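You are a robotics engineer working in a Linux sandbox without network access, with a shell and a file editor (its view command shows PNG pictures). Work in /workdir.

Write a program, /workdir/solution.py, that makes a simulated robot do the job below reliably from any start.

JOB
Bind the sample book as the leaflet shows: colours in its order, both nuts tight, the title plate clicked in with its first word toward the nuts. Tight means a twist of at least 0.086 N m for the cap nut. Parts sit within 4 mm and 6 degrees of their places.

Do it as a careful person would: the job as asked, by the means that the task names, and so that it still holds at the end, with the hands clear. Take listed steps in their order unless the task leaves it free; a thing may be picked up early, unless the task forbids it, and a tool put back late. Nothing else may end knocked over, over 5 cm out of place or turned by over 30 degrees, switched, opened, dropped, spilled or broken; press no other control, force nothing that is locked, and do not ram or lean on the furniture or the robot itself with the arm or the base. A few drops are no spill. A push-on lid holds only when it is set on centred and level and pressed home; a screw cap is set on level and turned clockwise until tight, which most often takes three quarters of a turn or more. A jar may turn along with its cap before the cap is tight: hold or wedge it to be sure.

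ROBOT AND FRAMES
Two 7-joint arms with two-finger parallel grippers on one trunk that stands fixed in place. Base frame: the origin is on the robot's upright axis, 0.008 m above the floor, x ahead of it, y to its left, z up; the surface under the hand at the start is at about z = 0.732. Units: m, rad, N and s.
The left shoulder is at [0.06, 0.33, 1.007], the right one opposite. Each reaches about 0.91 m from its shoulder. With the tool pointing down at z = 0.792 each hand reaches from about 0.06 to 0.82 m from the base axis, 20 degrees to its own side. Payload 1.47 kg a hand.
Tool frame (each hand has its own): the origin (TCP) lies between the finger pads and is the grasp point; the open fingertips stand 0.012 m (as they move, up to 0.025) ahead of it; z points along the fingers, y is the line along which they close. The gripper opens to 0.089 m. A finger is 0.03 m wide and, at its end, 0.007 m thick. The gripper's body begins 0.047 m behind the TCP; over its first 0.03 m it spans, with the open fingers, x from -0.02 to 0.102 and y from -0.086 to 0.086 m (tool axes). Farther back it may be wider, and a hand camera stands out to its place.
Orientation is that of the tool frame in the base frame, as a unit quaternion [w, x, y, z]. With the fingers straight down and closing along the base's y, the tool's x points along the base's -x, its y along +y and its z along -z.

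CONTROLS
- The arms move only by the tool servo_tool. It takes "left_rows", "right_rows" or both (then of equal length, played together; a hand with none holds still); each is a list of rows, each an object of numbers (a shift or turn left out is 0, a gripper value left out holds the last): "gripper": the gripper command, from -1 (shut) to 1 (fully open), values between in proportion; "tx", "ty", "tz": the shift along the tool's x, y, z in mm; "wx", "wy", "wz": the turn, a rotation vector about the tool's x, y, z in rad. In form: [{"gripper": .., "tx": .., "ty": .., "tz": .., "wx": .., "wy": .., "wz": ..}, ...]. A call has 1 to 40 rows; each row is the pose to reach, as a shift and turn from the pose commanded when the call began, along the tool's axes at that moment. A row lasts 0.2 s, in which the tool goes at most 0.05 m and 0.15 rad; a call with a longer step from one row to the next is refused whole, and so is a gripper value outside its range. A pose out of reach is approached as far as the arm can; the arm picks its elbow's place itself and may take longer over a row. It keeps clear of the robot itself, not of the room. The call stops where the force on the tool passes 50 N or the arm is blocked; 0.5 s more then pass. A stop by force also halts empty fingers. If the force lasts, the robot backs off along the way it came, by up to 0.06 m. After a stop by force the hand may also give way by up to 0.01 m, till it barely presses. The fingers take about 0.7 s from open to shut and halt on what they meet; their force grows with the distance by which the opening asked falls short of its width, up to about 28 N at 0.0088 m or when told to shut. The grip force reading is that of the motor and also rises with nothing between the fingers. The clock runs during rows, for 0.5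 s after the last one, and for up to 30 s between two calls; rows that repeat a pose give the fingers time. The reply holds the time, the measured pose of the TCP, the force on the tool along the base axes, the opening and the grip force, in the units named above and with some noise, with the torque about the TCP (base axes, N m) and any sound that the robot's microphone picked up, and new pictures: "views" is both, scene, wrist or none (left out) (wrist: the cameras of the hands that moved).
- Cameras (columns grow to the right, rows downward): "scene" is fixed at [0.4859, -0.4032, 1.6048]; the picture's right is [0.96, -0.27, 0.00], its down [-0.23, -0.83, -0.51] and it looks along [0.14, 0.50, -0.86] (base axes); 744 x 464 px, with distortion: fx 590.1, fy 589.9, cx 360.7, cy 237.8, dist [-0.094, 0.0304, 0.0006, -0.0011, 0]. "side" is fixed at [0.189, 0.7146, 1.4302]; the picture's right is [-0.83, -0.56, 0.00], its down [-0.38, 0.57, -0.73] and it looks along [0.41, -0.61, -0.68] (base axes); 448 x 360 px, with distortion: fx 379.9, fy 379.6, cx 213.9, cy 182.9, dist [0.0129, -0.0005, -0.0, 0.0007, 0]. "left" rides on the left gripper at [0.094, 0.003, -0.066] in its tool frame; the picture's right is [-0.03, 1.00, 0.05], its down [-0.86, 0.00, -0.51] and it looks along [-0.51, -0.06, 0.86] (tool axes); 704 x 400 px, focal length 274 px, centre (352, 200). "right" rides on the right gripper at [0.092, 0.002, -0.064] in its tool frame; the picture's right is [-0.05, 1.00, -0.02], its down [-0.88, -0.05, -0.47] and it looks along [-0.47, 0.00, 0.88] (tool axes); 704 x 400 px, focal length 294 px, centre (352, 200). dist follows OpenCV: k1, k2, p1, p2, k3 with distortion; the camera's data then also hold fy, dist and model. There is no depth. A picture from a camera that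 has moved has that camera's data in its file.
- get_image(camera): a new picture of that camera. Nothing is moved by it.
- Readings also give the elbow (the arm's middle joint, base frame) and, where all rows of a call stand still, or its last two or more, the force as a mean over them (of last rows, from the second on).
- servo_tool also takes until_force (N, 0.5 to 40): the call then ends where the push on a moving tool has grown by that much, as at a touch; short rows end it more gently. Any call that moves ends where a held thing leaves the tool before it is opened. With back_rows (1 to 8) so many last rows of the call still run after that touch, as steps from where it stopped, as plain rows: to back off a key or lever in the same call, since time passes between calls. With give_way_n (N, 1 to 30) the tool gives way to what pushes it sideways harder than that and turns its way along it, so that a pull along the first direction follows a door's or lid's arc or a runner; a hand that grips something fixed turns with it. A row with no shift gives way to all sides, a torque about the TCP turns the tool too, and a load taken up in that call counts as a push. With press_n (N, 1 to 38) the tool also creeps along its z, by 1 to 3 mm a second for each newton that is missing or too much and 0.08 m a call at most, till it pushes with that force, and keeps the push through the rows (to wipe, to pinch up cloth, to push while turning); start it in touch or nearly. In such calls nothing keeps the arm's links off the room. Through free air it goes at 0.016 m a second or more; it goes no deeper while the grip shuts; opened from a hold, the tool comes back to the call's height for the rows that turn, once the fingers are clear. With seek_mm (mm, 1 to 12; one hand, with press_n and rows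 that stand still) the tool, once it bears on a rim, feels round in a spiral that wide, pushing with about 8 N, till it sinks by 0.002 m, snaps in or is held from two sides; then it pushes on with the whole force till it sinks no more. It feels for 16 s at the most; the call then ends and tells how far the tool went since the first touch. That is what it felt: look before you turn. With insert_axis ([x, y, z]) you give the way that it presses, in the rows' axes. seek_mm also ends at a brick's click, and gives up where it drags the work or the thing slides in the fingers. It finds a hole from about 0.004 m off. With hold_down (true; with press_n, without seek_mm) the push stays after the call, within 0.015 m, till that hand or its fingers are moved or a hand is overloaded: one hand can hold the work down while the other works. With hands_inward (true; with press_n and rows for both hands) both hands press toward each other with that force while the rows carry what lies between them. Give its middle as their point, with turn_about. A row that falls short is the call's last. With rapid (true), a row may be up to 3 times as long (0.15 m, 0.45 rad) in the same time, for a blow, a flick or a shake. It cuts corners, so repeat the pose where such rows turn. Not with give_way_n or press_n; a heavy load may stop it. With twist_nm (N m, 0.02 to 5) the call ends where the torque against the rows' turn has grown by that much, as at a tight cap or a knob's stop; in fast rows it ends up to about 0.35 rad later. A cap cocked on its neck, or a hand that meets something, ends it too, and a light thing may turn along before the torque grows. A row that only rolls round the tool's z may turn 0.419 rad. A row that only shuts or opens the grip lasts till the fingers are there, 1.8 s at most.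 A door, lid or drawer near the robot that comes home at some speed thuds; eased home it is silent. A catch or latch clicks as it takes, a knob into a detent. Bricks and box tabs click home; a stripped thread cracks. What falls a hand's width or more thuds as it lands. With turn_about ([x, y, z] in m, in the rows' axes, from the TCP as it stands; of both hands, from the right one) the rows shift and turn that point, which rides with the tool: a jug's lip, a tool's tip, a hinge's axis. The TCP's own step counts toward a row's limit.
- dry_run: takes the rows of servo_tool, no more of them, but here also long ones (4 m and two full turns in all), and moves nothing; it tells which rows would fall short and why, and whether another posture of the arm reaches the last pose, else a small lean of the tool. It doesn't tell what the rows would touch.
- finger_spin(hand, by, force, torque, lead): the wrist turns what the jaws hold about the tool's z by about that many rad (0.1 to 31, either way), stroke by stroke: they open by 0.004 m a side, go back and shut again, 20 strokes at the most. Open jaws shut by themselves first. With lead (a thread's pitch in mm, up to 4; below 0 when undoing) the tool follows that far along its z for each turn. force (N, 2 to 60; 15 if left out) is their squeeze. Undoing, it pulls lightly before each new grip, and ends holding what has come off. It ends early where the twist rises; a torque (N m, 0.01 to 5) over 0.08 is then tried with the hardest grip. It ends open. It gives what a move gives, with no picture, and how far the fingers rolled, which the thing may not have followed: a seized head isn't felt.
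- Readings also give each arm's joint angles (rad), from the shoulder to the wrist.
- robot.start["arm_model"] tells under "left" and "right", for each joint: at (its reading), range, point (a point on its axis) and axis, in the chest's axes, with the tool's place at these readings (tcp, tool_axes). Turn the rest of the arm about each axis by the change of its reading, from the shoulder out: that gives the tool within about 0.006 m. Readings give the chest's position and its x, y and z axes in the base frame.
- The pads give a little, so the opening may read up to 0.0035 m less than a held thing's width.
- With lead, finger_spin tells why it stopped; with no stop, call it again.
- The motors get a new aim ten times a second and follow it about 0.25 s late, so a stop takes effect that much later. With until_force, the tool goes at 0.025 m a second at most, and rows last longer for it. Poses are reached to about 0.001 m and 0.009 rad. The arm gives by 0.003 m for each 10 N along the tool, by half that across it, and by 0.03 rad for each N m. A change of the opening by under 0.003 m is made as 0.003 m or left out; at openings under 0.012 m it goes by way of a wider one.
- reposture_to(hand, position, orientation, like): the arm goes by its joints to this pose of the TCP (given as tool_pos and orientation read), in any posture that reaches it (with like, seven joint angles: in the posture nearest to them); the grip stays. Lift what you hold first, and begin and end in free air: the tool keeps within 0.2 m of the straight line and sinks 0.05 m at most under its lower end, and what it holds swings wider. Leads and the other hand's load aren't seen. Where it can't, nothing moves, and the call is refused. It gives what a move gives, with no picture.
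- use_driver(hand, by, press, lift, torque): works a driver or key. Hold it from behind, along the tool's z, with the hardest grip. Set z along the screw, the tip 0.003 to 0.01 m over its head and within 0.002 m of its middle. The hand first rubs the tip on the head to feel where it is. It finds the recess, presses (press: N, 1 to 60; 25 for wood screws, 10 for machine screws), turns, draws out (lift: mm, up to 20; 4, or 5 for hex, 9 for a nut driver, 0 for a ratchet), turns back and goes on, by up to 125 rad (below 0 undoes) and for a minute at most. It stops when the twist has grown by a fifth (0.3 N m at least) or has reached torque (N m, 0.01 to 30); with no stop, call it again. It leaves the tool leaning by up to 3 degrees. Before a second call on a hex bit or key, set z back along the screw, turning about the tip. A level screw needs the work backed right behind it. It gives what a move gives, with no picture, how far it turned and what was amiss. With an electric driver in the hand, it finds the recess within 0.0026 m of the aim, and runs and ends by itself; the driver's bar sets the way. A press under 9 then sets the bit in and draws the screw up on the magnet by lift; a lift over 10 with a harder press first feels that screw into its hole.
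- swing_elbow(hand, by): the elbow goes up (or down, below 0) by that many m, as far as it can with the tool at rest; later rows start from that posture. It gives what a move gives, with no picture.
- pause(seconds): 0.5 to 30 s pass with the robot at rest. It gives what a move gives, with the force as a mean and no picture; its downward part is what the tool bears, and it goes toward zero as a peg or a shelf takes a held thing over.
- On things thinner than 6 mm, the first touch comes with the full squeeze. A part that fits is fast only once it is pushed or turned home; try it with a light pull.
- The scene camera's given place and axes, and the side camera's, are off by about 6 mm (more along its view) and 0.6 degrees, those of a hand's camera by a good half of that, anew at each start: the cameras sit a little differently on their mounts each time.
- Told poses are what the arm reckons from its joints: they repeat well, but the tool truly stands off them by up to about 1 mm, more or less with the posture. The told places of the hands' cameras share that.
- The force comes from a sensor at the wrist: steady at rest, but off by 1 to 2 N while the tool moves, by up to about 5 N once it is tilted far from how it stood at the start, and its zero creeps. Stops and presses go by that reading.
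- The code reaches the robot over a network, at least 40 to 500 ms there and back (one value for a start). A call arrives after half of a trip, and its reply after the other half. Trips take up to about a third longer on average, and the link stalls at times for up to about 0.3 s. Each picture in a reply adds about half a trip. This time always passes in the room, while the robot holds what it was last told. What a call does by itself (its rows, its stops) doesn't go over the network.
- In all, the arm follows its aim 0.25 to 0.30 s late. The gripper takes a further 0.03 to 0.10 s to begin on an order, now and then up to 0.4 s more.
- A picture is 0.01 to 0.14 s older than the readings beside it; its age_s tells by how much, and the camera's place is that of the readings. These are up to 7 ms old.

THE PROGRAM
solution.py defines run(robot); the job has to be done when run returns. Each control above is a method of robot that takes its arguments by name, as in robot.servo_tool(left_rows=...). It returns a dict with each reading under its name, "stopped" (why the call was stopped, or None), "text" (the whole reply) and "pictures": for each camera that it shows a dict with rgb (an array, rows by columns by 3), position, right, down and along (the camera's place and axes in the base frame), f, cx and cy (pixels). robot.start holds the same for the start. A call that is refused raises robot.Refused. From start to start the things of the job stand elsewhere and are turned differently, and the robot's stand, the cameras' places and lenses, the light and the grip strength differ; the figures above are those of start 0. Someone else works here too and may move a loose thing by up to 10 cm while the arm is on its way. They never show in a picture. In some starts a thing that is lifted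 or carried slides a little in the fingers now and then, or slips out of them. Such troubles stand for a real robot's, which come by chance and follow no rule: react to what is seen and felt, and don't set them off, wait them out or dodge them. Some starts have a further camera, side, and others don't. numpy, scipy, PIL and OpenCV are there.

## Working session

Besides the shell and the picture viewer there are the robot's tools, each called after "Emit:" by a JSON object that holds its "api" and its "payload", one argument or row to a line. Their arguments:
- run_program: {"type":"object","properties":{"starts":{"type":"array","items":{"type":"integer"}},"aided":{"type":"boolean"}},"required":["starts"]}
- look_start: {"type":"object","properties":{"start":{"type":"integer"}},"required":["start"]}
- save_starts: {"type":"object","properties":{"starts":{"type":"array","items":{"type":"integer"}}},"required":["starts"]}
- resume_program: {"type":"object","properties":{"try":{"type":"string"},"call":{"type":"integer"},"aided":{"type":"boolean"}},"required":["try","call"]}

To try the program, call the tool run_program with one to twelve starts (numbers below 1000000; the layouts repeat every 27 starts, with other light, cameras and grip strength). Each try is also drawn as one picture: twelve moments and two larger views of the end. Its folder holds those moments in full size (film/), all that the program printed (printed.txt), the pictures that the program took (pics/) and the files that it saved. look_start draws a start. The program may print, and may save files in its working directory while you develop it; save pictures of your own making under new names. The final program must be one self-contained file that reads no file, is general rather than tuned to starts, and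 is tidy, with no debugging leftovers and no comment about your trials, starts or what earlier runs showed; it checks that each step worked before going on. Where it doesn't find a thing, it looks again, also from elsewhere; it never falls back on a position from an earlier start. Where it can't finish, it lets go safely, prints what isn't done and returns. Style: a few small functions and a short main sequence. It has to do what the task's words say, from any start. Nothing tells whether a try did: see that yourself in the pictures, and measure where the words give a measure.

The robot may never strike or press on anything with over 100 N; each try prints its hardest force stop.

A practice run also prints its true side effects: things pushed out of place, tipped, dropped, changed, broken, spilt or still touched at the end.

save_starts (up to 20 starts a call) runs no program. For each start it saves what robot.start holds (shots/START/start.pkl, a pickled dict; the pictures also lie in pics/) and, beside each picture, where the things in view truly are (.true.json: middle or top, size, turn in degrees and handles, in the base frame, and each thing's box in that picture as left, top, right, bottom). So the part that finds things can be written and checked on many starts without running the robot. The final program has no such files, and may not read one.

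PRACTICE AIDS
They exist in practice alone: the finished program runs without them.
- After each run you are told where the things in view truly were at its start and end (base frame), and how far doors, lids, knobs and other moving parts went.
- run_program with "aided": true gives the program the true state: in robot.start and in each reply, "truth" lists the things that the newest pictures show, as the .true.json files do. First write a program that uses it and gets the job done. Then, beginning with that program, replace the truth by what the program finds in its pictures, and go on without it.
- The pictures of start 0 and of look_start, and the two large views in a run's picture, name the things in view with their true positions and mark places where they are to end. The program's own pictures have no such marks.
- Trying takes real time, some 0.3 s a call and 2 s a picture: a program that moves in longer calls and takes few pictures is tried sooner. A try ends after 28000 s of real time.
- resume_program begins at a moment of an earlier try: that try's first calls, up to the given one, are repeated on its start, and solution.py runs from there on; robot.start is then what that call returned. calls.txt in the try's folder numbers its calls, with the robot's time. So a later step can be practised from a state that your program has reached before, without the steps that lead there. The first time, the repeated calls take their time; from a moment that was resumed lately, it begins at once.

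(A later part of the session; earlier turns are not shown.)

View /workdir/v/a.png

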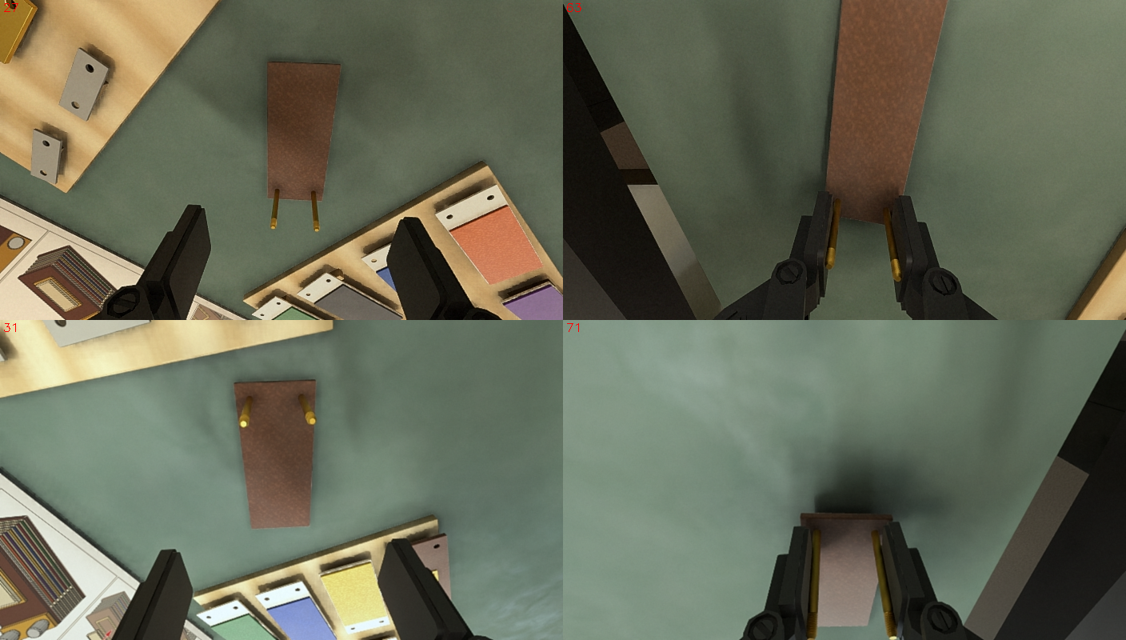

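```bash
cd /workdir && wc -l src/*.py && cat src/d_arm.py src/e_job.py
```

```text
   68 src/a_core.py
   58 src/b_view.py
  399 src/c_vision.py
  107 src/d_arm.py
  426 src/e_job.py
  192 src/f_nuts.py
   72 src/g_main.py
 1322 total

# ---------------------------------------------------------------- arms

class Arm:
    """One arm with its gripper and camera."""

    def __init__(self, robot, side):
        self.robot, self.side, self.reply = robot, side, robot.start
        self.sign = 1 if side == "left" else -1
        self.shoulder = np.array([0.06, 0.33 * self.sign])
        self.camera_error = np.eye(4)
        self.table = NOMINAL_TABLE  # its height as this arm reckons it
        self.held = None  # the part in the fingers, placed in the hand's frame
        self.source = None  # the pose in which the hand took it
        self.loose = []  # the parts last seen on this arm's side
        self.pull = None  # where and by how much its board has to be pushed back
        self.aim = self.pose

    @property
    def pose(self):
        tool = frame(*self.reply[self.side + "_tool_pos"])
        tool[:3, :3] = Rotation.from_quat(np.roll(self.reply[self.side + "_orientation"], -1)).as_matrix()
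        return tool @ TURNED_OVER

    @property
    def opening(self):
        return self.reply[self.side + "_width"]

    @property
    def gripping(self):
        return self.reply[self.side + "_finger_force"] > 1.0 and self.opening > 0.004

    def look(self):
        return View(self.robot.get_image(camera=self.side)["pictures"][self.side], self)

    def clear(self, pose=None):
        """The pose, by default the present one, raised to where the hand is clear of everything."""
        pose = self.aim if pose is None else pose
        return raised(pose, max(self.table + TRAVEL - pose[2, 3], 0))

    def wrist(self, pose):
        """About how far the wrist is turned from its middle at this pose."""
        x, y = self.shoulder - pose[:2, 3]
        return wrapped(coordinates(pose)[3] - np.arctan2(y, x))

    def way(self, start, goal, step):
        """Poses from start to goal that turn the way round which the wrist allows."""
        a, b = coordinates(start), coordinates(goal)
        turn = self.wrist(goal) - self.wrist(start)
        b[3] = a[3] + turn + wrapped(b[3] - a[3] - turn)
        count = int(max(norm((b - a)[:3]) / step, np.abs(b - a)[3:].sum() / 0.145)) + 1
        return [frame(*c) for c in np.linspace(a, b, count + 1)[1:]]

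    def servo(self, poses, opening=None, **options):
        """Plays the poses as rows; tells whether they ran without a stop."""
        for first in range(0, len(poses), 40):
            chunk, rows = poses[first:first + 40], []
            for pose in chunk:
                step = TURNED_OVER @ inv(self.aim) @ pose @ TURNED_OVER
                values = np.r_[step[:3, 3] / MM, Rotation.from_matrix(step[:3, :3]).as_rotvec()]
                rows.append(dict(zip(("tx", "ty", "tz", "wx", "wy", "wz"), values.tolist())))
            if opening is not None:
                rows[0]["gripper"] = float(np.clip(2 * opening / FULL_OPENING - 1, -1, 1))
            self.reply = self.robot.servo_tool(**{self.side + "_rows": rows}, **options)
            if self.reply["stopped"]:
                self.aim = self.pose
                return False
            self.aim = chunk[-1]
        return True

    def move(self, *goals, opening=None):
        """Goes through free air by way of the goals."""
        poses = [self.aim]
        for goal in goals:
            poses += self.way(poses[-1], goal, 0.04)
        ran = self.servo(poses[1:] + poses[-1:] * 2, opening)
        miss = coordinates(inv(goals[-1]) @ self.pose)
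        if norm(miss[:3]) > 0.0018 or norm(miss[3:]) > 0.015:
            self.aim = self.pose
        if not ran or norm(miss[:3]) > 0.012 or norm(miss[3:]) > 0.06:
            raise Trouble(f"the {self.side} arm fell short ({self.reply['stopped'] or 'out of reach'})")

    def feel(self, goal, force, step=0.002):
        """Goes toward the goal till it touches; tells how far short of it the hand stays."""
        self.servo(self.way(self.aim, goal, step), until_force=force)
        return norm(self.pose[:3, 3] - goal[:3, 3])

    def settle(self, goal):
        """Comes down to the goal again and again, each time aiming off by what the joints' friction cost."""
        aim = goal
        for _ in range(4):
            self.move(frame(0.003, 0.003, 0.008) @ aim @ frame(yaw=0.02), raised(aim, 0.003), aim)
            miss = coordinates(inv(self.pose) @ goal)
            print('   settle', np.round(miss * 1000, 1), file=DBG)
            if norm(miss[:2]) < 0.35 * MM and abs(miss[3]) < 0.004:
                return
            aim = aim @ frame(*0.8 * miss[:4])

    def set_fingers(self, opening):
        self.servo([self.aim] * 2, opening)

    def reposture(self, pose, like):
        turn = np.roll(Rotation.from_matrix((pose @ TURNED_OVER)[:3, :3]).as_quat(), 1)
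        self.reply = self.robot.reposture_to(hand=self.side, position=pose[:3, 3].tolist(),
                                             orientation=turn.tolist(), like=like)
        self.aim = pose


# ---------------------------------------------------------------- finding things

@dataclass
class Bench:
    """The two arms, and what is known of the things in front of them."""
    left: Arm
    right: Arm
    unit: float = MM
    book: Part = None
    printed: np.ndarray = None  # the leaves' colours as the leaflet shows them
    cloths: np.ndarray = None  # the real leaves' colours in that order


def lookouts(arm):
    """The poses from which an arm's camera covers its side of the table, the likeliest first."""
    ys, z = ((0.4, 0.29, 0.18, 0.07, -0.04), 0.96) if arm.side == "left" else ((-0.27, -0.18, -0.09, 0.0), 0.92)
    return [[frame(x, y, z + higher, arm.sign * QUARTER) for y in ys]
            for x, higher in ((0.6, 0.0), (0.5, 0.0), (0.56, 0.04))]


def rest(arm):
    pose = frame(0.55, 0.3 * arm.sign, 0.92, arm.sign * QUARTER)
    if not np.allclose(arm.aim, pose):
        arm.move(arm.clear(), pose)


def sightings(bench, view, kind, height):
    """The loose parts in a view that are of this kind or look much like it."""
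    if kind in ("leaf", "front cover"):
        parts = flat_parts(view, [Part(name, frame(z=height), bench.unit) for name in ("leaf", "front cover")])
    elif kind in ("spacer", "brass strip"):
        parts = [replace(part, kind="brass strip", pose=raised(part.pose, -MM)) if brassy(part.colour) else part
                 for part in flat_parts(view, [Part("spacer", frame(z=height), bench.unit)])]
    else:
        parts = (likely_nuts if kind == "nut" else title_plates)(view, height, bench.unit)
    return [part for part in parts if bench.book.gap(part.middle) > 0]


def survey(bench, arm, kind, poses):
    """Looks from the poses and notes each loose part once."""
    parts = []
    for pose in poses:
        arm.move(arm.clear(), pose, opening=FULL_OPENING)
        parts += sightings(bench, arm.look(), kind, arm.table + 0.01)
    arm.loose = []
    for part in sorted(parts, key=lambda part: (part.kind != "brass strip", -part.quality)):
        if all(norm((part.middle - other.middle)[:2]) > 0.015 for other in arm.loose):
            arm.loose.append(part)
    print('survey', arm.side, [(p.kind[:2], round(p.quality, 2)) for p in arm.loose], file=DBG)


def take_stock(bench, arm, kinds):
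    for poses in lookouts(arm):
        survey(bench, arm, kinds[0], poses)
        if sorted(part.kind for part in arm.loose) == sorted(kinds):
            return
    raise Trouble(f"not all parts on the {arm.side} are to be seen")


def read_leaflet(arm):
    """The leaves' colours in the order of the leaflet's steps."""
    for x, y in ((0.65, 0.08), (0.6, -0.02), (0.6, 0.2)):
        arm.reposture(frame(x, y, 1.06, pitch=-0.73), LOOKING_AHEAD)
        arm.set_fingers(0.0)
        view = arm.look()
        leaflet = find_leaflet(view, arm.table)
        print('leaflet', round(leaflet.quality, 2), file=DBG)
        if leaflet.quality > 0.65:
            arm.reposture(lookouts(arm)[0][0], ELBOW_UP)
            return leaflet_colours(view, leaflet)
    raise Trouble("the leaflet is not to be seen")


def match_colours(printed, parts):
    """The real leaves' colours, put in the order of the printed ones."""
    cloths = np.array([part.colour for part in parts if part.kind == "leaf"])
    balanced = cloths / cloths.mean(0) * printed.mean(0)
    return cloths[linear_sum_assignment(((tint(printed)[:, None] - tint(balanced)) ** 2).sum(2))[1]]


def back_covers(arm, book):
    """Searches round the place where the book was, and yields what looks like it."""
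    for x, y in ((0, 0), (0.06, 0.06), (0, -0.06)):
        arm.move(arm.clear(), frame(*book.middle[:2] + (x, y + 0.03 * arm.sign), arm.table + 0.21, arm.sign * QUARTER))
        yield from flat_parts(arm.look(), [book], 0.5)


def find_back_cover(arm):
    for poses in lookouts(arm):
        for pose in poses[2:] + [poses[-1] @ frame(pitch=0.25)] + poses[:2]:
            arm.move(pose, opening=FULL_OPENING)
            view = arm.look()
            for unit in (1.0 * MM, 1.04 * MM, 0.96 * MM):
                models = [Part(kind, frame(z=arm.table), unit) for kind in ("back cover", "front cover", "leaf")]
                for part in flat_parts(view, models):
                    if part.kind == "back cover":
                        return part
    raise Trouble("the back cover is not to be seen")


def calibrate(arm, cover):
    """Touches the back cover and views it from three sides: that gives its size and the camera's true place."""
    x, y = arm.shoulder - cover.middle[:2]
    above, views = frame(*cover.middle[:2], arm.table, np.arctan2(y, x)), []
    for turn, aside, height in ((-1.4, 0, 0.1), (0, -0.08, 0.115), (0, 0, 0.19), (0, 0.08, 0.115), (1.4, 0, 0.1)):
        arm.move(above @ frame(0, aside, height, turn * arm.sign), opening=FULL_OPENING)
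        views.append(arm.look())
    seen = flat_parts(views[2], [cover])
    if not seen:
        raise Trouble("the back cover is not where it was")
    cover = min(seen, key=lambda part: norm(part.middle - cover.middle))
    touch = raised(handy(arm, cover.pose @ frame(0.055)), arm.table - cover.pose[2, 3] + fingertip(0.0))
    arm.move(raised(touch, 0.085), opening=0.0)
    arm.move(raised(touch, 0.025))
    if arm.feel(raised(touch, -0.02), 2.0, step=0.0012) < 0.002:
        raise Trouble("no back cover is to be felt")
    arm.table = arm.pose[2, 3] - fingertip(0.0) - cover.height * cover.unit
    arm.move(arm.clear())
    middle = views[2].point(views[2].pixels(cover.middle), arm.table)
    cover.unit *= (views[2].pose[2, 3] - arm.table) / (views[2].pose[2, 3] - cover.pose[2, 3])
    cover.pose = frame(*(middle - cover.middle)) @ cover.pose
    for reach in (10, 5, 2):
        cover = fit(views, cover, (5 * MM, 5 * MM, 0, 0.05, 0, 0), reach, calibrating=True)
    print('calib', arm.side, round(arm.table, 4), np.round(coordinates(arm.camera_error) * 1000, 1), round(cover.unit * 1000, 4), round(cover.quality, 2), np.round(cover.middle, 4), file=DBG)
    if cover.quality < SURE:
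        raise Trouble(f"the {arm.side} camera's views of the back cover disagree")
    return cover


def inspect_flat(bench, arm, guess):
    """What lies where a flat part is thought to be."""
    arm.move(arm.clear(), arm.clear(grip_on(arm, guess)), opening=opening_for(guess) + 0.03 * (guess.kind == "title plate"))
    parts = sightings(bench, arm.look(), guess.kind, guess.pose[2, 3])
    return [part for part in parts if norm((part.middle - guess.middle)[:2]) < 0.03]


def close_up(arm, nut, aside):
    pose = frame(*nut.middle[:2], arm.table + 0.085, -QUARTER) @ frame(0.06, aside, pitch=0.15)
    arm.move(arm.clear(), arm.clear(pose), pose, opening=FULL_OPENING)
    return arm.look()


def inspect_nut(bench, arm, guess):
    """What stands or lies where a nut is thought to be."""
    views = [close_up(arm, guess, -0.03)]
    near = [nut for nut in sightings(bench, views[0], "nut", arm.table + 0.01) if norm(nut.middle - guess.middle) < 0.025]
    if not near:
        return []
    guess = best(near)
    views.append(close_up(arm, guess, 0.03))
    middles = [views[0].point(views[0].pixels(guess.middle), arm.table + height) for height in (0.007, 0.015)]
    for attitudes, enough in ((ON_ITS_HEAD, 0.8), (STANDING, 0.9), (ON_ITS_SIDE, 0.48)):
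        nut = nut_at(views, middles, bench.unit, attitudes)
        nut = best([nut, fit(views, nut, (MM, MM, MM, 0, 0, 0), reach=1.5)])
        print('  nut', len(attitudes), np.round(nut.middle - [0, 0, arm.table], 4), np.round(nut.pose[:3, 2], 2), round(nut.quality, 2), file=DBG)
        if nut.quality > enough:
            return [nut]
    return []


def find(bench, arm, kind, number=None):
    """Looks closely at a loose part: where it was last seen, and else all over the table."""
    def wanted(part):
        right_colour = part.kind != "leaf" or norm(tint(bench.cloths) - tint(part.colour), axis=1).argmin() == number
        return part.kind == kind and right_colour and norm(part.middle[:2] - arm.shoulder) < UPRIGHT_REACH + 0.02

    for poses in [None] + lookouts(arm):
        if poses:
            survey(bench, arm, kind, poses)
        for guess in filter(wanted, arm.loose):
            arm.loose = [part for part in arm.loose if part is not guess]
            for part in filter(wanted, (inspect_nut if kind == "nut" else inspect_flat)(bench, arm, guess)):
                print('found', kind, number, np.round(part.middle, 4), round(np.degrees(coordinates(part.pose)[3]), 1), round(part.quality, 2), file=DBG)
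                return part
    raise Trouble(f"no {kind} is to be seen")


# ---------------------------------------------------------------- handling

def grip_width(part):
    return 2 * part.unit * (POSTS[1] + POST_RADIUS if part.kind == "back cover" else SLABS[part.kind][2])


def opening_for(part):
    return grip_width(part) + 0.0075


def grip_on(arm, part):
    """The place of the fingertips on a part's underside, turned as suits the wrist."""
    if part.kind in ("leaf", "front cover"):
        return levelled(part.pose @ frame(42 * part.unit))
    return handy(arm, levelled(part.pose))


def handy(arm, pose):
    """The pose or its half turn, whichever suits the wrist better."""
    return min(pose, pose @ frame(yaw=np.pi), key=lambda pose: abs(arm.wrist(pose) + arm.sign * 0.9))


def straddle(arm, part, tips):
    """Lowers the open fingertips to this place, or as near as they get; tells whether they then flank the part."""
    width, opening = grip_width(part), opening_for(part)
    goal = tips @ frame(z=fingertip(width))
    arm.move(arm.clear(), arm.clear(goal), raised(goal, 0.03), raised(goal, 0.015), opening=opening)
    if arm.servo(arm.way(arm.aim, goal, 0.003), until_force=2.5):
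        return True
    reached = arm.pose[2, 3] - fingertip(opening)
    arm.move(raised(arm.pose, fingertip(width - 0.002) - fingertip(opening) + 0.6 * MM))
    return reached < max(part.middle[2], tips[2, 3]) + 0.0015


def grasp(arm, part, *places, squeeze=0.009, lift=0.06):
    """Takes the part with the fingertips at the first of these places that has room, and lifts it."""
    width = grip_width(part)
    if not any(straddle(arm, part, tips) for tips in places):
        raise Trouble(f"the fingers met something beside the {part.kind}")
    for _ in range(3):
        if not arm.gripping:
            arm.set_fingers(width - squeeze)
    print('  grasp', np.round(coordinates(inv(arm.pose) @ part.pose) * 1000, 1), round(arm.opening - width, 4), arm.reply[arm.side + '_finger_force'], arm.reply[arm.side + '_force'], file=DBG)
    x, _, z, yaw, pitch, roll = coordinates(inv(arm.pose) @ part.pose)
    arm.held, arm.source = replace(part, pose=frame(x, 0, z, QUARTER * round(yaw / QUARTER), pitch, roll)), arm.aim
    if not arm.gripping or arm.opening > width + 0.0035:
        raise Trouble(f"the fingers did not close on the {part.kind}")
    arm.move(raised(arm.aim, 0.01), raised(arm.aim, lift))


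def pinch(arm, part):
    """Takes a flat part by its edges, a little farther along if something is in the way."""
    depth = 0.002 if part.kind == "title plate" else 0.0035
    grasp(arm, part, *[grip_on(arm, part) @ frame(x, 0, -depth) for x in (0.0, 0.012, -0.012)])


def release(arm):
    """Opens the fingers a little and draws the hand up."""
    arm.set_fingers(opening_for(arm.held) + 0.0015)
    arm.held = None
    arm.move(raised(arm.aim, 0.01), arm.clear())


def set_down(arm, pose):
    """Lowers the hand to this pose, or till what it holds bears, and lets go."""
    if norm((arm.aim - pose)[:3, 3]) > 0.005:
        arm.move(arm.clear(), arm.clear(pose), raised(pose, 0.025))
        arm.feel(raised(pose, -MM), 2.5, 0.004)
    release(arm)


def clutter(view, pose, xs, ys):
    """The share of a level patch that is hidden or shows edges."""
    points = grid(pose, np.arange(*xs, MM), np.arange(*ys, MM))
    return np.mean((np.abs(edge_field(view, points)) > 0.5) | ~view.shows(points))


def bare_place(arm, x, y):
    """A place on the table near this one, with room for a cover that points to the arm's side."""
    arm.move(arm.clear(), frame(x + 0.05, y + 0.02 * arm.sign, 0.98, arm.sign * QUARTER), opening=FULL_OPENING)
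    view = arm.look()
    places = [frame(x + ahead, y + aside, arm.table, arm.sign * QUARTER)
              for ahead in (0.0, -0.02, 0.03, 0.06) for aside in (0.0, -0.03, 0.03)]
    return min(places, key=lambda pose: round(clutter(view, pose, (-0.025, 0.13), (-0.045, 0.045)), 2))


def find_level(bench, arm, kind, number=None):
    """Finds a flat part; one that lies aslant is first laid on bare table."""
    part = find(bench, arm, kind, number)
    if part.pose[2, 2] > np.cos(0.08):
        return part
    laid = replace(part, pose=bare_place(arm, 0.42, 0.2 * arm.sign))
    pinch(arm, part)
    set_down(arm, raised(grip_on(arm, laid), fingertip(grip_width(part))))
    arm.loose.insert(0, laid)
    return find(bench, arm, kind, number)


def bring_back_cover(arm, cover):
    """Carries the back cover, low and by its posts, to bare table where both hands work well."""
    place = bare_place(arm, 0.39, -0.02)
    arm.move(arm.clear(handy(arm, cover.pose @ frame(0.05))))
    cover = fit([arm.look()], cover, ON_THE_TABLE)
    if cover.quality < SURE:
        raise Trouble("the back cover is not where it was")
    inward = arm.shoulder - cover.pose[:2, 3]
    lean = 0.3 * inward @ cover.pose[:2, 0] if norm(inward) > UPRIGHT_REACH - 0.01 else 0.0
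    grasp(arm, cover, handy(arm, cover.pose @ frame(z=0.012, pitch=lean)), squeeze=0.0068, lift=0.03)
    goal = place @ inv(arm.held.pose)
    arm.move(raised(goal, 0.03), raised(goal, 0.015))
    arm.feel(goal, 2.5, 0.004)
    release(arm)
    return locate_book(arm, replace(cover, pose=place))[0]


def drag(arm, place, shift):
    """Slides a board along x by pressing the shut fingers on it; tells how far it went."""
    touch = raised(place, fingertip(0.0))
    arm.move(arm.clear(), arm.clear(touch), opening=0.0)
    arm.move(raised(touch, 0.028))
    if not 0.003 < arm.feel(touch, 3.0) < 0.014:
        raise Trouble("the fingers did not come down on bare board")
    start = arm.pose
    arm.servo([start] * 4 + arm.way(start, frame(shift) @ start, 0.006), press_n=12.0)
    print('drag', shift, np.round(coordinates(inv(start) @ arm.pose) * 1000, 1), arm.reply[arm.side + '_force'], arm.reply['stopped'], file=DBG)
    arm.aim = arm.pose
    went = arm.pose[0, 3] - start[0, 3]
    arm.servo(arm.way(arm.aim, frame(-0.003 * np.sign(shift), 0, 0.005) @ arm.aim, 0.002) + [raised(arm.aim, 0.04)] * 2)
    print('drag', np.round(coordinates(inv(arm.aim) @ arm.pose) * 1000, 1), arm.reply[arm.side + '_force'], arm.reply['stopped'], file=DBG)
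    arm.aim = arm.pose
    arm.move(arm.clear())
    return went


def pull_board(arm):
    """Draws an arm's board nearer if parts on it lie out of reach."""
    middles = np.array([part.middle[:2] for part in arm.loose])
    x, y = (middles - arm.shoulder).T
    excess = np.max(x - np.sqrt(UPRIGHT_REACH ** 2 - y ** 2))
    if excess < 0.005:
        return
    spots = grid(frame(*middles.mean(0), arm.table), np.arange(-0.04, 0.01, MM), np.arange(-0.02, 0.02, MM)).reshape(-1, 3)
    footprint = grid(np.eye(4), np.linspace(-0.01, 0.01, 5), np.linspace(-0.015, 0.015, 7)).reshape(-1, 3)
    room = np.min([part.gap(spots[:, None] + footprint) for part in arm.loose], (0, 2))
    place = frame(*spots[room.argmax()], arm.sign * QUARTER)
    print('room', room.max(), file=DBG)
    went = drag(arm, place, -excess - 0.01)
    arm.pull = frame(went) @ place, -went
    arm.loose = [replace(part, pose=frame(went) @ part.pose) for part in arm.loose]


def return_board(bench, arm):
    if arm.pull:
        drag(arm, *arm.pull)


def sight_book(book, views):
    """The book as it lies in these views, or None if it is not about where it was."""
    book = replace(book, pose=raised(book.pose, views[0].arm.table - book.pose[2, 3]))
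    book = refit(views, book, ON_THE_TABLE, SURE, [frame(x * MM, y * MM) for x in (-5, 0, 5) for y in (-5, 0, 5)])
    print('  book', len(views), np.round(coordinates(book.pose)[:4] * 1000, 1), round(book.quality, 2), file=DBG)
    return book if book.quality > 0.55 else None


def views_from_both_sides(arm, pose):
    """Two views of a place on the book; the one from the robot's side keeps well within the table's edge."""
    views = []
    for aside in (-0.07, 0.045):
        arm.move(arm.clear(), arm.clear(pose @ frame(0, aside * arm.sign)))
        views.append(arm.look())
    return views


def locate_book(arm, book):
    """Views the book's posts from both sides, after a search if it has moved; gives the book and the views."""
    for place in chain([book], back_covers(arm, book)):
        views = views_from_both_sides(arm, place.pose @ frame(0.04 * arm.sign, yaw=0 if arm.side == "left" else np.pi))
        found = sight_book(place, views)
        if found:
            return found, views
    raise Trouble("the book is not to be seen")


def view_book(bench, arm):
    bench.book, views = locate_book(arm, bench.book)
    return views


def check_hold(arm, view):
    """Sees just how the part sits in the fingers; tells how far it has shifted."""
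    part = arm.held
    if not arm.gripping:
        raise Trouble(f"the {part.kind} has slipped out of the fingers")
    pivot = inv(part.pose) @ frame(z=part.pose[2, 3])
    slips = [pivot @ frame(x * MM, pitch=pitch) @ inv(pivot) for x in range(-8, 9, 4) for pitch in (-0.12, 0, 0.12)]
    spread, slips = (NUT_IN_THE_FINGERS, [frame(z=-0.003)]) if part.kind == "nut" else (IN_THE_FINGERS, slips)
    arm.held = refit([view.from_hand()], part, spread, 0.6, slips)
    print('  held', np.round(coordinates(arm.held.pose) * 1000, 1), round(arm.held.quality, 2), file=DBG)
    if arm.held.quality < 0.25 or arm.held.pose[2, 2] < np.cos(0.15):
        raise Trouble(f"the {part.kind} has turned in the fingers")
    return norm((arm.held.pose - part.pose)[:3, 3])


def on_both_posts(arm):
    """Whether the part sits in the fingers as before, with a brass post showing in each of its holes."""
    view = arm.look()
    shifted, part = check_hold(arm, view), arm.held
    holes = [patch(view.from_hand(), part, (-1, 0, 1), (y - 1, y, y + 1), part.height + 1) for y in POSTS]
    return shifted < 0.003 and all(any(map(brassy, hole.reshape(-1, 3))) for hole in holes)


def line_up(arm, pose):
    """Brings the part in the fingers to this pose, and again if it is then seen to have shifted."""
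    for _ in range(3):
        arm.settle(pose @ inv(arm.held.pose))
        if check_hold(arm, arm.look()) < 0.8 * MM:
            return


def slip_on(arm, depth):
    """Lowers a hole over a post's tip, circling a little if it catches."""
    goal = raised(arm.aim, -depth)
    if arm.servo(arm.way(arm.aim, goal, 0.0015), until_force=1.5):
        return True
    print('  caught', round((arm.pose - goal)[2, 3] * 1000, 1), file=DBG)
    circles = [frame(0.0013 * np.cos(k * np.pi / 4), 0.0013 * np.sin(k * np.pi / 4), -k * MM / 8) @ arm.aim for k in range(25)]
    return arm.servo(circles + arm.way(raised(arm.aim, -0.003), goal, MM), until_force=7.0)


def thread(bench, arm, kind, number=None):
    """Fetches a part and lowers it over both posts onto the book."""
    part = find_level(bench, arm, kind, number)
    if arm is bench.right:
        part.pose = grip_on(arm, part) @ frame(yaw=np.pi)
    pinch(arm, part)
    check_hold(arm, view_book(bench, arm)[-1])
    book = bench.book
    line_up(arm, raised(book.pose, POST_TOP * book.unit + 0.003))
    if not (slip_on(arm, 0.011) and on_both_posts(arm)):
        raise Trouble(f"the {kind} did not go over the posts")
    drop = (arm.pose @ arm.held.pose - book.pose)[2, 3] - book.height * book.unit - 0.0035
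    short = arm.feel(raised(arm.aim, -max(drop, 0)), 4.0, 0.004)
    print('  thread', kind, round(short, 4), arm.reply[arm.side + '_force'], arm.reply['time_s'], file=DBG)
    if short > 0.004:
        raise Trouble(f"the {kind} sticks on the posts")
    release(arm)
    book = replace(book, layers=(*book.layers, kind))
    bench.book = sight_book(book, [arm.look()]) or locate_book(arm, book)[0]
```

```bash
cd /workdir && cat src/f_nuts.py src/g_main.py; cat t1.py; cat devtail.py
```

```text
# ---------------------------------------------------------------- nuts

def nut_grips(arm, nut):
    """The middle of a nut, turned several ways: first so that the fingers have room and can tip it toward standing."""
    view = close_up(arm, nut, 0.0)

    def cost(pose):
        crowding = max(clutter(view, pose, (-0.017, 0.017), ys) for ys in ((-0.021, -0.011), (0.011, 0.021)))
        return 3 * crowding + norm(pose[:3, 0] + nut.pose[:3, 2]) + 0.01 * abs(arm.wrist(pose) - 1)

    poses = [frame(*nut.middle, yaw) for yaw in np.radians(np.arange(0, 360, 10))]
    first = min((pose for pose in poses if -2.6 < arm.wrist(pose) < 2.9), key=cost)
    return [first] + [handy(arm, first @ frame(yaw=turn)) for turn in (0.6, -0.6, -1.2, 1.2)]


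def tip_over(arm, nut):
    """Takes a nut, and sets it down on bare table turned nearly a quarter about the fingers' closing line."""
    spot, tips = bare_place(arm, 0.42, -0.2) @ frame(yaw=0.7), frame(-0.007, 0, -0.004)
    grasp(arm, nut, *[grip @ frame(pitch=-0.15) @ tips for grip in nut_grips(arm, nut)])
    arm.move(arm.clear(), arm.clear(spot))
    set_down(arm, spot @ frame(z=0.008, pitch=1.1) @ tips @ frame(z=fingertip(grip_width(nut))))
    arm.loose = [replace(nut, pose=spot)]


def fetch_nut(bench, arm):
    """Takes a nut, open end down; one that lies otherwise is stood up first."""
    for _ in range(6):
        nut = find(bench, arm, "nut")
        if nut.pose[2, 2] > 0.7:
            grasp(arm, nut, *[raised(grip, -0.004) for grip in nut_grips(arm, nut)])
            arm.held.pose = frame(*arm.held.pose[:3, 3])
            return
        tip_over(arm, nut)
    raise Trouble("a nut will not stand")


def hold_book(bench):
    """Bears down on the book's free end with the left hand, which leans away from the posts."""
    arm, book = bench.left, bench.book
    spot = book.pose @ frame(106 * book.unit, 0, book.height * book.unit + 0.003, QUARTER, 0, 0.95) @ frame(z=fingertip(0.0))
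    arm.move(arm.clear(), arm.clear(spot), opening=0.0)
    arm.move(raised(spot, 0.02))
    if arm.feel(raised(spot, -0.01), 2.0) < 0.002:
        raise Trouble("the left hand did not come down on the book")
    arm.move(raised(arm.aim, -0.0025))
    rep(arm, 'hold')


def glance_at_book(bench, arm):
    """A view of the book from its far side; only if that shows it shifted is it located anew."""
    arm.move(arm.clear(bench.book.pose @ frame(-0.04, -0.07, yaw=np.pi)))
    view = arm.look()
    book = sight_book(bench.book, [view])
    in_place = book and norm((book.pose - bench.book.pose)[:3, 3]) < 1.3 * MM
    return view if in_place else view_book(bench, arm)[-1]


def on_post(book, y, z):
    """A place on a post, turned so that the wrist has most of its clockwise travel before it."""
    return frame(*apply(book.pose, np.multiply((0, y, z), book.unit)), -1.0)


def spin(arm, angle):
    """Turns the nut between the fingers on, by this angle at most; tells whether it is tight."""
    arm.reply = arm.robot.finger_spin(hand=arm.side, by=angle, lead=float(np.copysign(THREAD_PITCH, angle)), torque=TIGHT)
    arm.aim = arm.pose
    rep(arm, 'spin %s' % arm.reply['fingers rolled'])
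    return "torque asked" in (arm.reply["stopped"] or "")


def start_nut(arm, tip):
    """Sets the nut on a post's tip and gives it a good half turn; if that doesn't catch, it is turned back."""
    line_up(arm, raised(tip, 0.003))
    slip_on(arm, 0.005)
    arm.feel(raised(arm.aim, -0.005), 2.0)
    rep(arm, 'on')
    arm.servo([arm.aim @ frame(yaw=-0.2 * k) for k in range(1, 19)], press_n=3.0)
    arm.aim = arm.pose
    print('  sunk', (tip - arm.pose @ arm.held.pose)[:3, 3], file=DBG)
    if not (arm.gripping and 0.002 < (tip - arm.pose @ arm.held.pose)[2, 3] < 0.008):
        arm.servo([arm.aim @ frame(z=k * MM / 10, yaw=0.2 * k) for k in range(1, 24)])
        raise Trouble("the nut did not start on its post")


def screw_on(bench, arm):
    """Fetches a nut by the shortest way, starts it on the next post and runs it down."""
    view_book(bench, arm)
    fetch_nut(bench, arm)
    glance_at_book(bench, arm)
    hold_book(bench)
    check_hold(arm, glance_at_book(bench, arm))
    start_nut(arm, on_post(bench.book, POSTS[bench.book.nuts], POST_TOP))
    if spin(arm, 8.0):
        spin(arm, -arm.reply["fingers rolled"] - 8)
        raise Trouble("the nut jammed on its thread")
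    arm.held = None
    bench.book.nuts += 1
    any(spin(arm, 25.0) for _ in range(4))


def tighten(bench, arm):
    """Goes over the nuts in turn till neither yields any more: each eases as the other is drawn up."""
    view_book(bench, arm)
    hold_book(bench)
    firm = 0
    for y in POSTS * 3:
        view_book(bench, arm)
        grip = raised(on_post(bench.book, y, bench.book.height + 3.5), fingertip(0.015))
        arm.move(arm.clear(grip), opening=0.024)
        arm.settle(raised(grip, 0.012))
        if arm.feel(raised(arm.aim, -0.012), 3.0, 0.003) > 0.004:
            raise Trouble("the fingers did not get round the nut")
        firm = firm + 1 if spin(arm, 25.0) and arm.reply["fingers rolled"] < 0.3 else 0
        if firm == 2:
            return
    raise Trouble("the nuts do not stay tight")


# ---------------------------------------------------------------- title plate

def view_title(bench, arm):
    return views_from_both_sides(arm, bench.book.pose @ frame(0.045, yaw=np.pi))


def title_seat(book, views):
    """The title plate's place: the floor of its frame on the front cover, which the tight nuts cant a little."""
    level = book.pose @ frame(*np.multiply((FRAME_MIDDLE, 0, book.height - SLABS["brass strip"][3]), book.unit))
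    poses = [level @ frame(z=0.06 * cant, pitch=-cant) for cant in (0, 0.025, 0.05, 0.075)]
    seat = best(fit(views, Part("title frame", pose, book.unit), (MM, MM, MM, 0.02, 0.02, 0.005), 2) for pose in poses)
    print('  seat', np.round(coordinates(inv(level) @ seat.pose) * 1000, 1), round(seat.quality, 2), file=DBG)
    return seat.pose if seat.quality > 0.9 else poses[2]


def title_on_book(views, seat, unit):
    """The title plate if it lies on the front cover, else None."""
    guesses = [seat @ frame(x * MM, 0, TITLE_UNPRESSED) for x in (-3, 0, 3)]
    for view in views:
        for plate in title_plates(view, seat[2, 3], unit):
            place = frame(*view.point(view.pixels(plate.middle), guesses[1][2, 3]), coordinates(plate.pose)[3])
            x, y, _, yaw, _, _ = coordinates(inv(seat) @ place)
            guesses += [seat @ frame(x, y, TITLE_UNPRESSED, yaw)] * bool(abs(x) < 0.05 and abs(y) < 0.025)
    plates = [fit(views, Part("title plate", pose, unit), (2 * MM, MM, MM, 0.03, 0.02, 0.02)) for pose in guesses]
    plates = [turned for plate in plates if plate.quality > 0.7 for turned in reading_along_x(views[0], plate)]
    return best(plates) if plates else None


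def lay_title(bench, arm):
    """Lays the title plate on its frame, first word toward the nuts; gives its place there."""
    view_book(bench, arm)
    views = view_title(bench, arm)
    plate = title_on_book(views, title_seat(bench.book, views), bench.unit) or find_level(bench, arm, "title plate")
    pinch(arm, plate)
    check_hold(arm, view_book(bench, arm)[-1])
    seat = title_seat(bench.book, view_title(bench, arm))
    line_up(arm, seat @ frame(z=0.008))
    arm.feel(raised(arm.aim, -0.008), 2.0, MM)
    release(arm)
    return seat


def press_title(arm, plate, seat, force):
    """Slides the plate over its seat with the fingertips, and presses it down; tells whether it snapped."""
    x, y, _, yaw, _, _ = coordinates(inv(seat) @ plate.pose)
    middle = handy(arm, seat) @ frame(z=TITLE_UNPRESSED + plate.height * plate.unit + fingertip(0.0))
    touch = seat @ frame(x, y, 0, yaw) @ inv(seat) @ middle
    arm.move(arm.clear(touch), opening=0.0)
    arm.move(touch @ frame(z=0.008))
    arm.feel(touch @ frame(z=-0.015), 2.5, MM)
    arm.move(arm.aim @ inv(touch) @ middle)
    arm.feel(arm.aim @ frame(z=-0.025), force, MM)
    rep(arm, 'press %s' % arm.reply.get('heard'))
    snapped = "snap" in arm.reply.get("heard", "")
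    arm.move(middle @ frame(z=0.02), arm.clear())
    return snapped


def click_in_title(bench, arm):
    seat = lay_title(bench, arm)
    for force in (28.0, 35.0, 40.0):
        plate = title_on_book(view_title(bench, arm), seat, bench.unit)
        if not plate:
            raise Trouble("the title plate is not on the book")
        x, y, z, yaw, _, _ = coordinates(inv(seat) @ plate.pose)
        print('  laid', np.round(coordinates(inv(seat) @ plate.pose) * 1000, 1), round(plate.quality, 2), file=DBG)
        if np.hypot(x, y) > 0.006 or abs(yaw) > 0.1:
            raise Trouble("the title plate lies askew")
        if press_title(arm, plate, seat, force):
            plate = title_on_book(view_title(bench, arm), seat, bench.unit); print('  laid', plate and np.round(coordinates(inv(seat) @ plate.pose) * 1000, 1), plate and round(plate.quality, 2), file=DBG)
            return
    raise Trouble("the title plate did not snap in")


# ---------------------------------------------------------------- the job

def study_leaflet(bench, arm):
    bench.right.reposture(frame(0.58, -0.3, 0.97, -QUARTER), ELBOW_UP)
    bench.printed = read_leaflet(arm)


def lay_out_back_cover(bench, arm):
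    bench.book = bring_back_cover(arm, calibrate(arm, find_back_cover(arm)))
    bench.unit, bench.right.table = bench.book.unit, arm.table


def gather_leaves(bench, arm):
    take_stock(bench, arm, ["leaf"] * LEAF_COUNT + ["front cover"])
    bench.cloths = match_colours(bench.printed, arm.loose)
    pull_board(arm)


def gather_spacers(bench, arm):
    bench.book = calibrate(arm, bench.book)
    take_stock(bench, arm, ["spacer"] * LEAF_COUNT + ["brass strip"])
    pull_board(arm)


def withdraw(arm):
    """Puts back whatever the hand still holds, and takes it clear."""
    for _ in range(3):
        try:
            if arm.held and arm.gripping:
                set_down(arm, arm.source)
            arm.held = None
            return rest(arm)
        except (Trouble, arm.robot.Refused) as trouble:
            print(f"withdrawing: {trouble}")


def attempt(bench, name, step, arm, *details):
    """Tries a step a few times; tells whether it worked."""
    for _ in range(4):
        print('==', name, arm.reply['time_s'], len(arm.robot.log), file=DBG)
        try:
            step(bench, arm, *details)
            return True
        except (Trouble, arm.robot.Refused) as trouble:
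            print(f"{name}: {trouble}")
            print(f"!! {name}: {trouble}", len(arm.robot.log), file=DBG)
        finally:
            withdraw(bench.right)
            withdraw(bench.left)
    return False


def plan(left, right):
    steps = [("reading the leaflet", study_leaflet, left), ("back cover", lay_out_back_cover, left),
             ("finding the leaves", gather_leaves, left), ("finding the spacers", gather_spacers, right)]
    for number in range(LEAF_COUNT):
        steps += [(f"leaf {number + 1}", thread, left, "leaf", number), (f"spacer {number + 1}", thread, right, "spacer")]
    return steps + [("front cover", thread, left, "front cover"), ("brass strip", thread, right, "brass strip"),
                    ("pushing back the leaves' board", return_board, left), ("pushing back the spacers' board", return_board, right),
                    ("first nut", screw_on, right), ("second nut", screw_on, right), ("tightening the nuts", tighten, right),
                    ("title plate", click_in_title, right)]


def run(robot):
    bench = Bench(Arm(robot, "left"), Arm(robot, "right"))
    steps = plan(bench.left, bench.right)
    while steps and attempt(bench, *steps[0]):
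        steps.pop(0)
    undone = [name for name, step, *details in steps if not (step is return_board and attempt(bench, name, step, *details))]
    print("Not done: " + ", ".join(undone) if undone else "The book is bound.")

_plan=plan; _feel=Arm.feel
def feel(arm,*a,**k):
    if arm.held and arm.held.kind=='back cover':
        p=arm.held; v=arm.look().from_hand(); pv=frame(z=0.03)
        p=refit([v],p,(.003,.002,.003,.05,.1,.03),0.8,[pv@frame(pitch=t)@inv(pv) for t in (.1,.2,.3)]); print('droop',np.round(coordinates(inv(arm.held.pose)@p.pose)*1000,1),round(p.quality,2),arm.opening,arm.reply['left_finger_force'],file=DBG)
    return _feel(arm,*a,**k)
Arm.feel=feel
def plan(l,r): return _plan(l,r)[:2]

import pickle, traceback, io
DBG=io.StringIO(); np.set_printoptions(suppress=True,linewidth=200)
def rep(a,t=''): print(t,np.round(coordinates(a.pose)*1000,1).tolist(),a.reply[a.side+'_force'],a.reply[a.side+'_wrist_torque'][2],a.opening,a.reply[a.side+'_finger_force'],(a.reply['stopped'] or '')[:170],file=DBG)
class Rec:
    def __init__(s,r): s._r=r; s.start=r.start; s.Refused=r.Refused; s.log=[('start',{},s.slim(r.start))]
    def slim(s,o): return {k:({c:{a:b for a,b in p.items() if a!='rgb'} for c,p in v.items()} if k=='pictures' else v) for k,v in o.items()}
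    def __getattr__(s,n):
        def f(**k):
            try: o=getattr(s._r,n)(**k)
            except s._r.Refused as e: s.log.append((n,k,{'refused':str(e)})); raise
            s.log.append((n,k,s.slim(o))); return o
        return f
_run=run
def run(robot):
    r=Rec(robot)
    try: _run(r)
    except Exception as e: print(repr(e)[:200],[(f.name,f.lineno) for f in traceback.extract_tb(e.__traceback__)][1:])
    finally: open('dbg.txt','w').write(DBG.getvalue()); pickle.dump(r.log,open('log.pkl','wb'))
```

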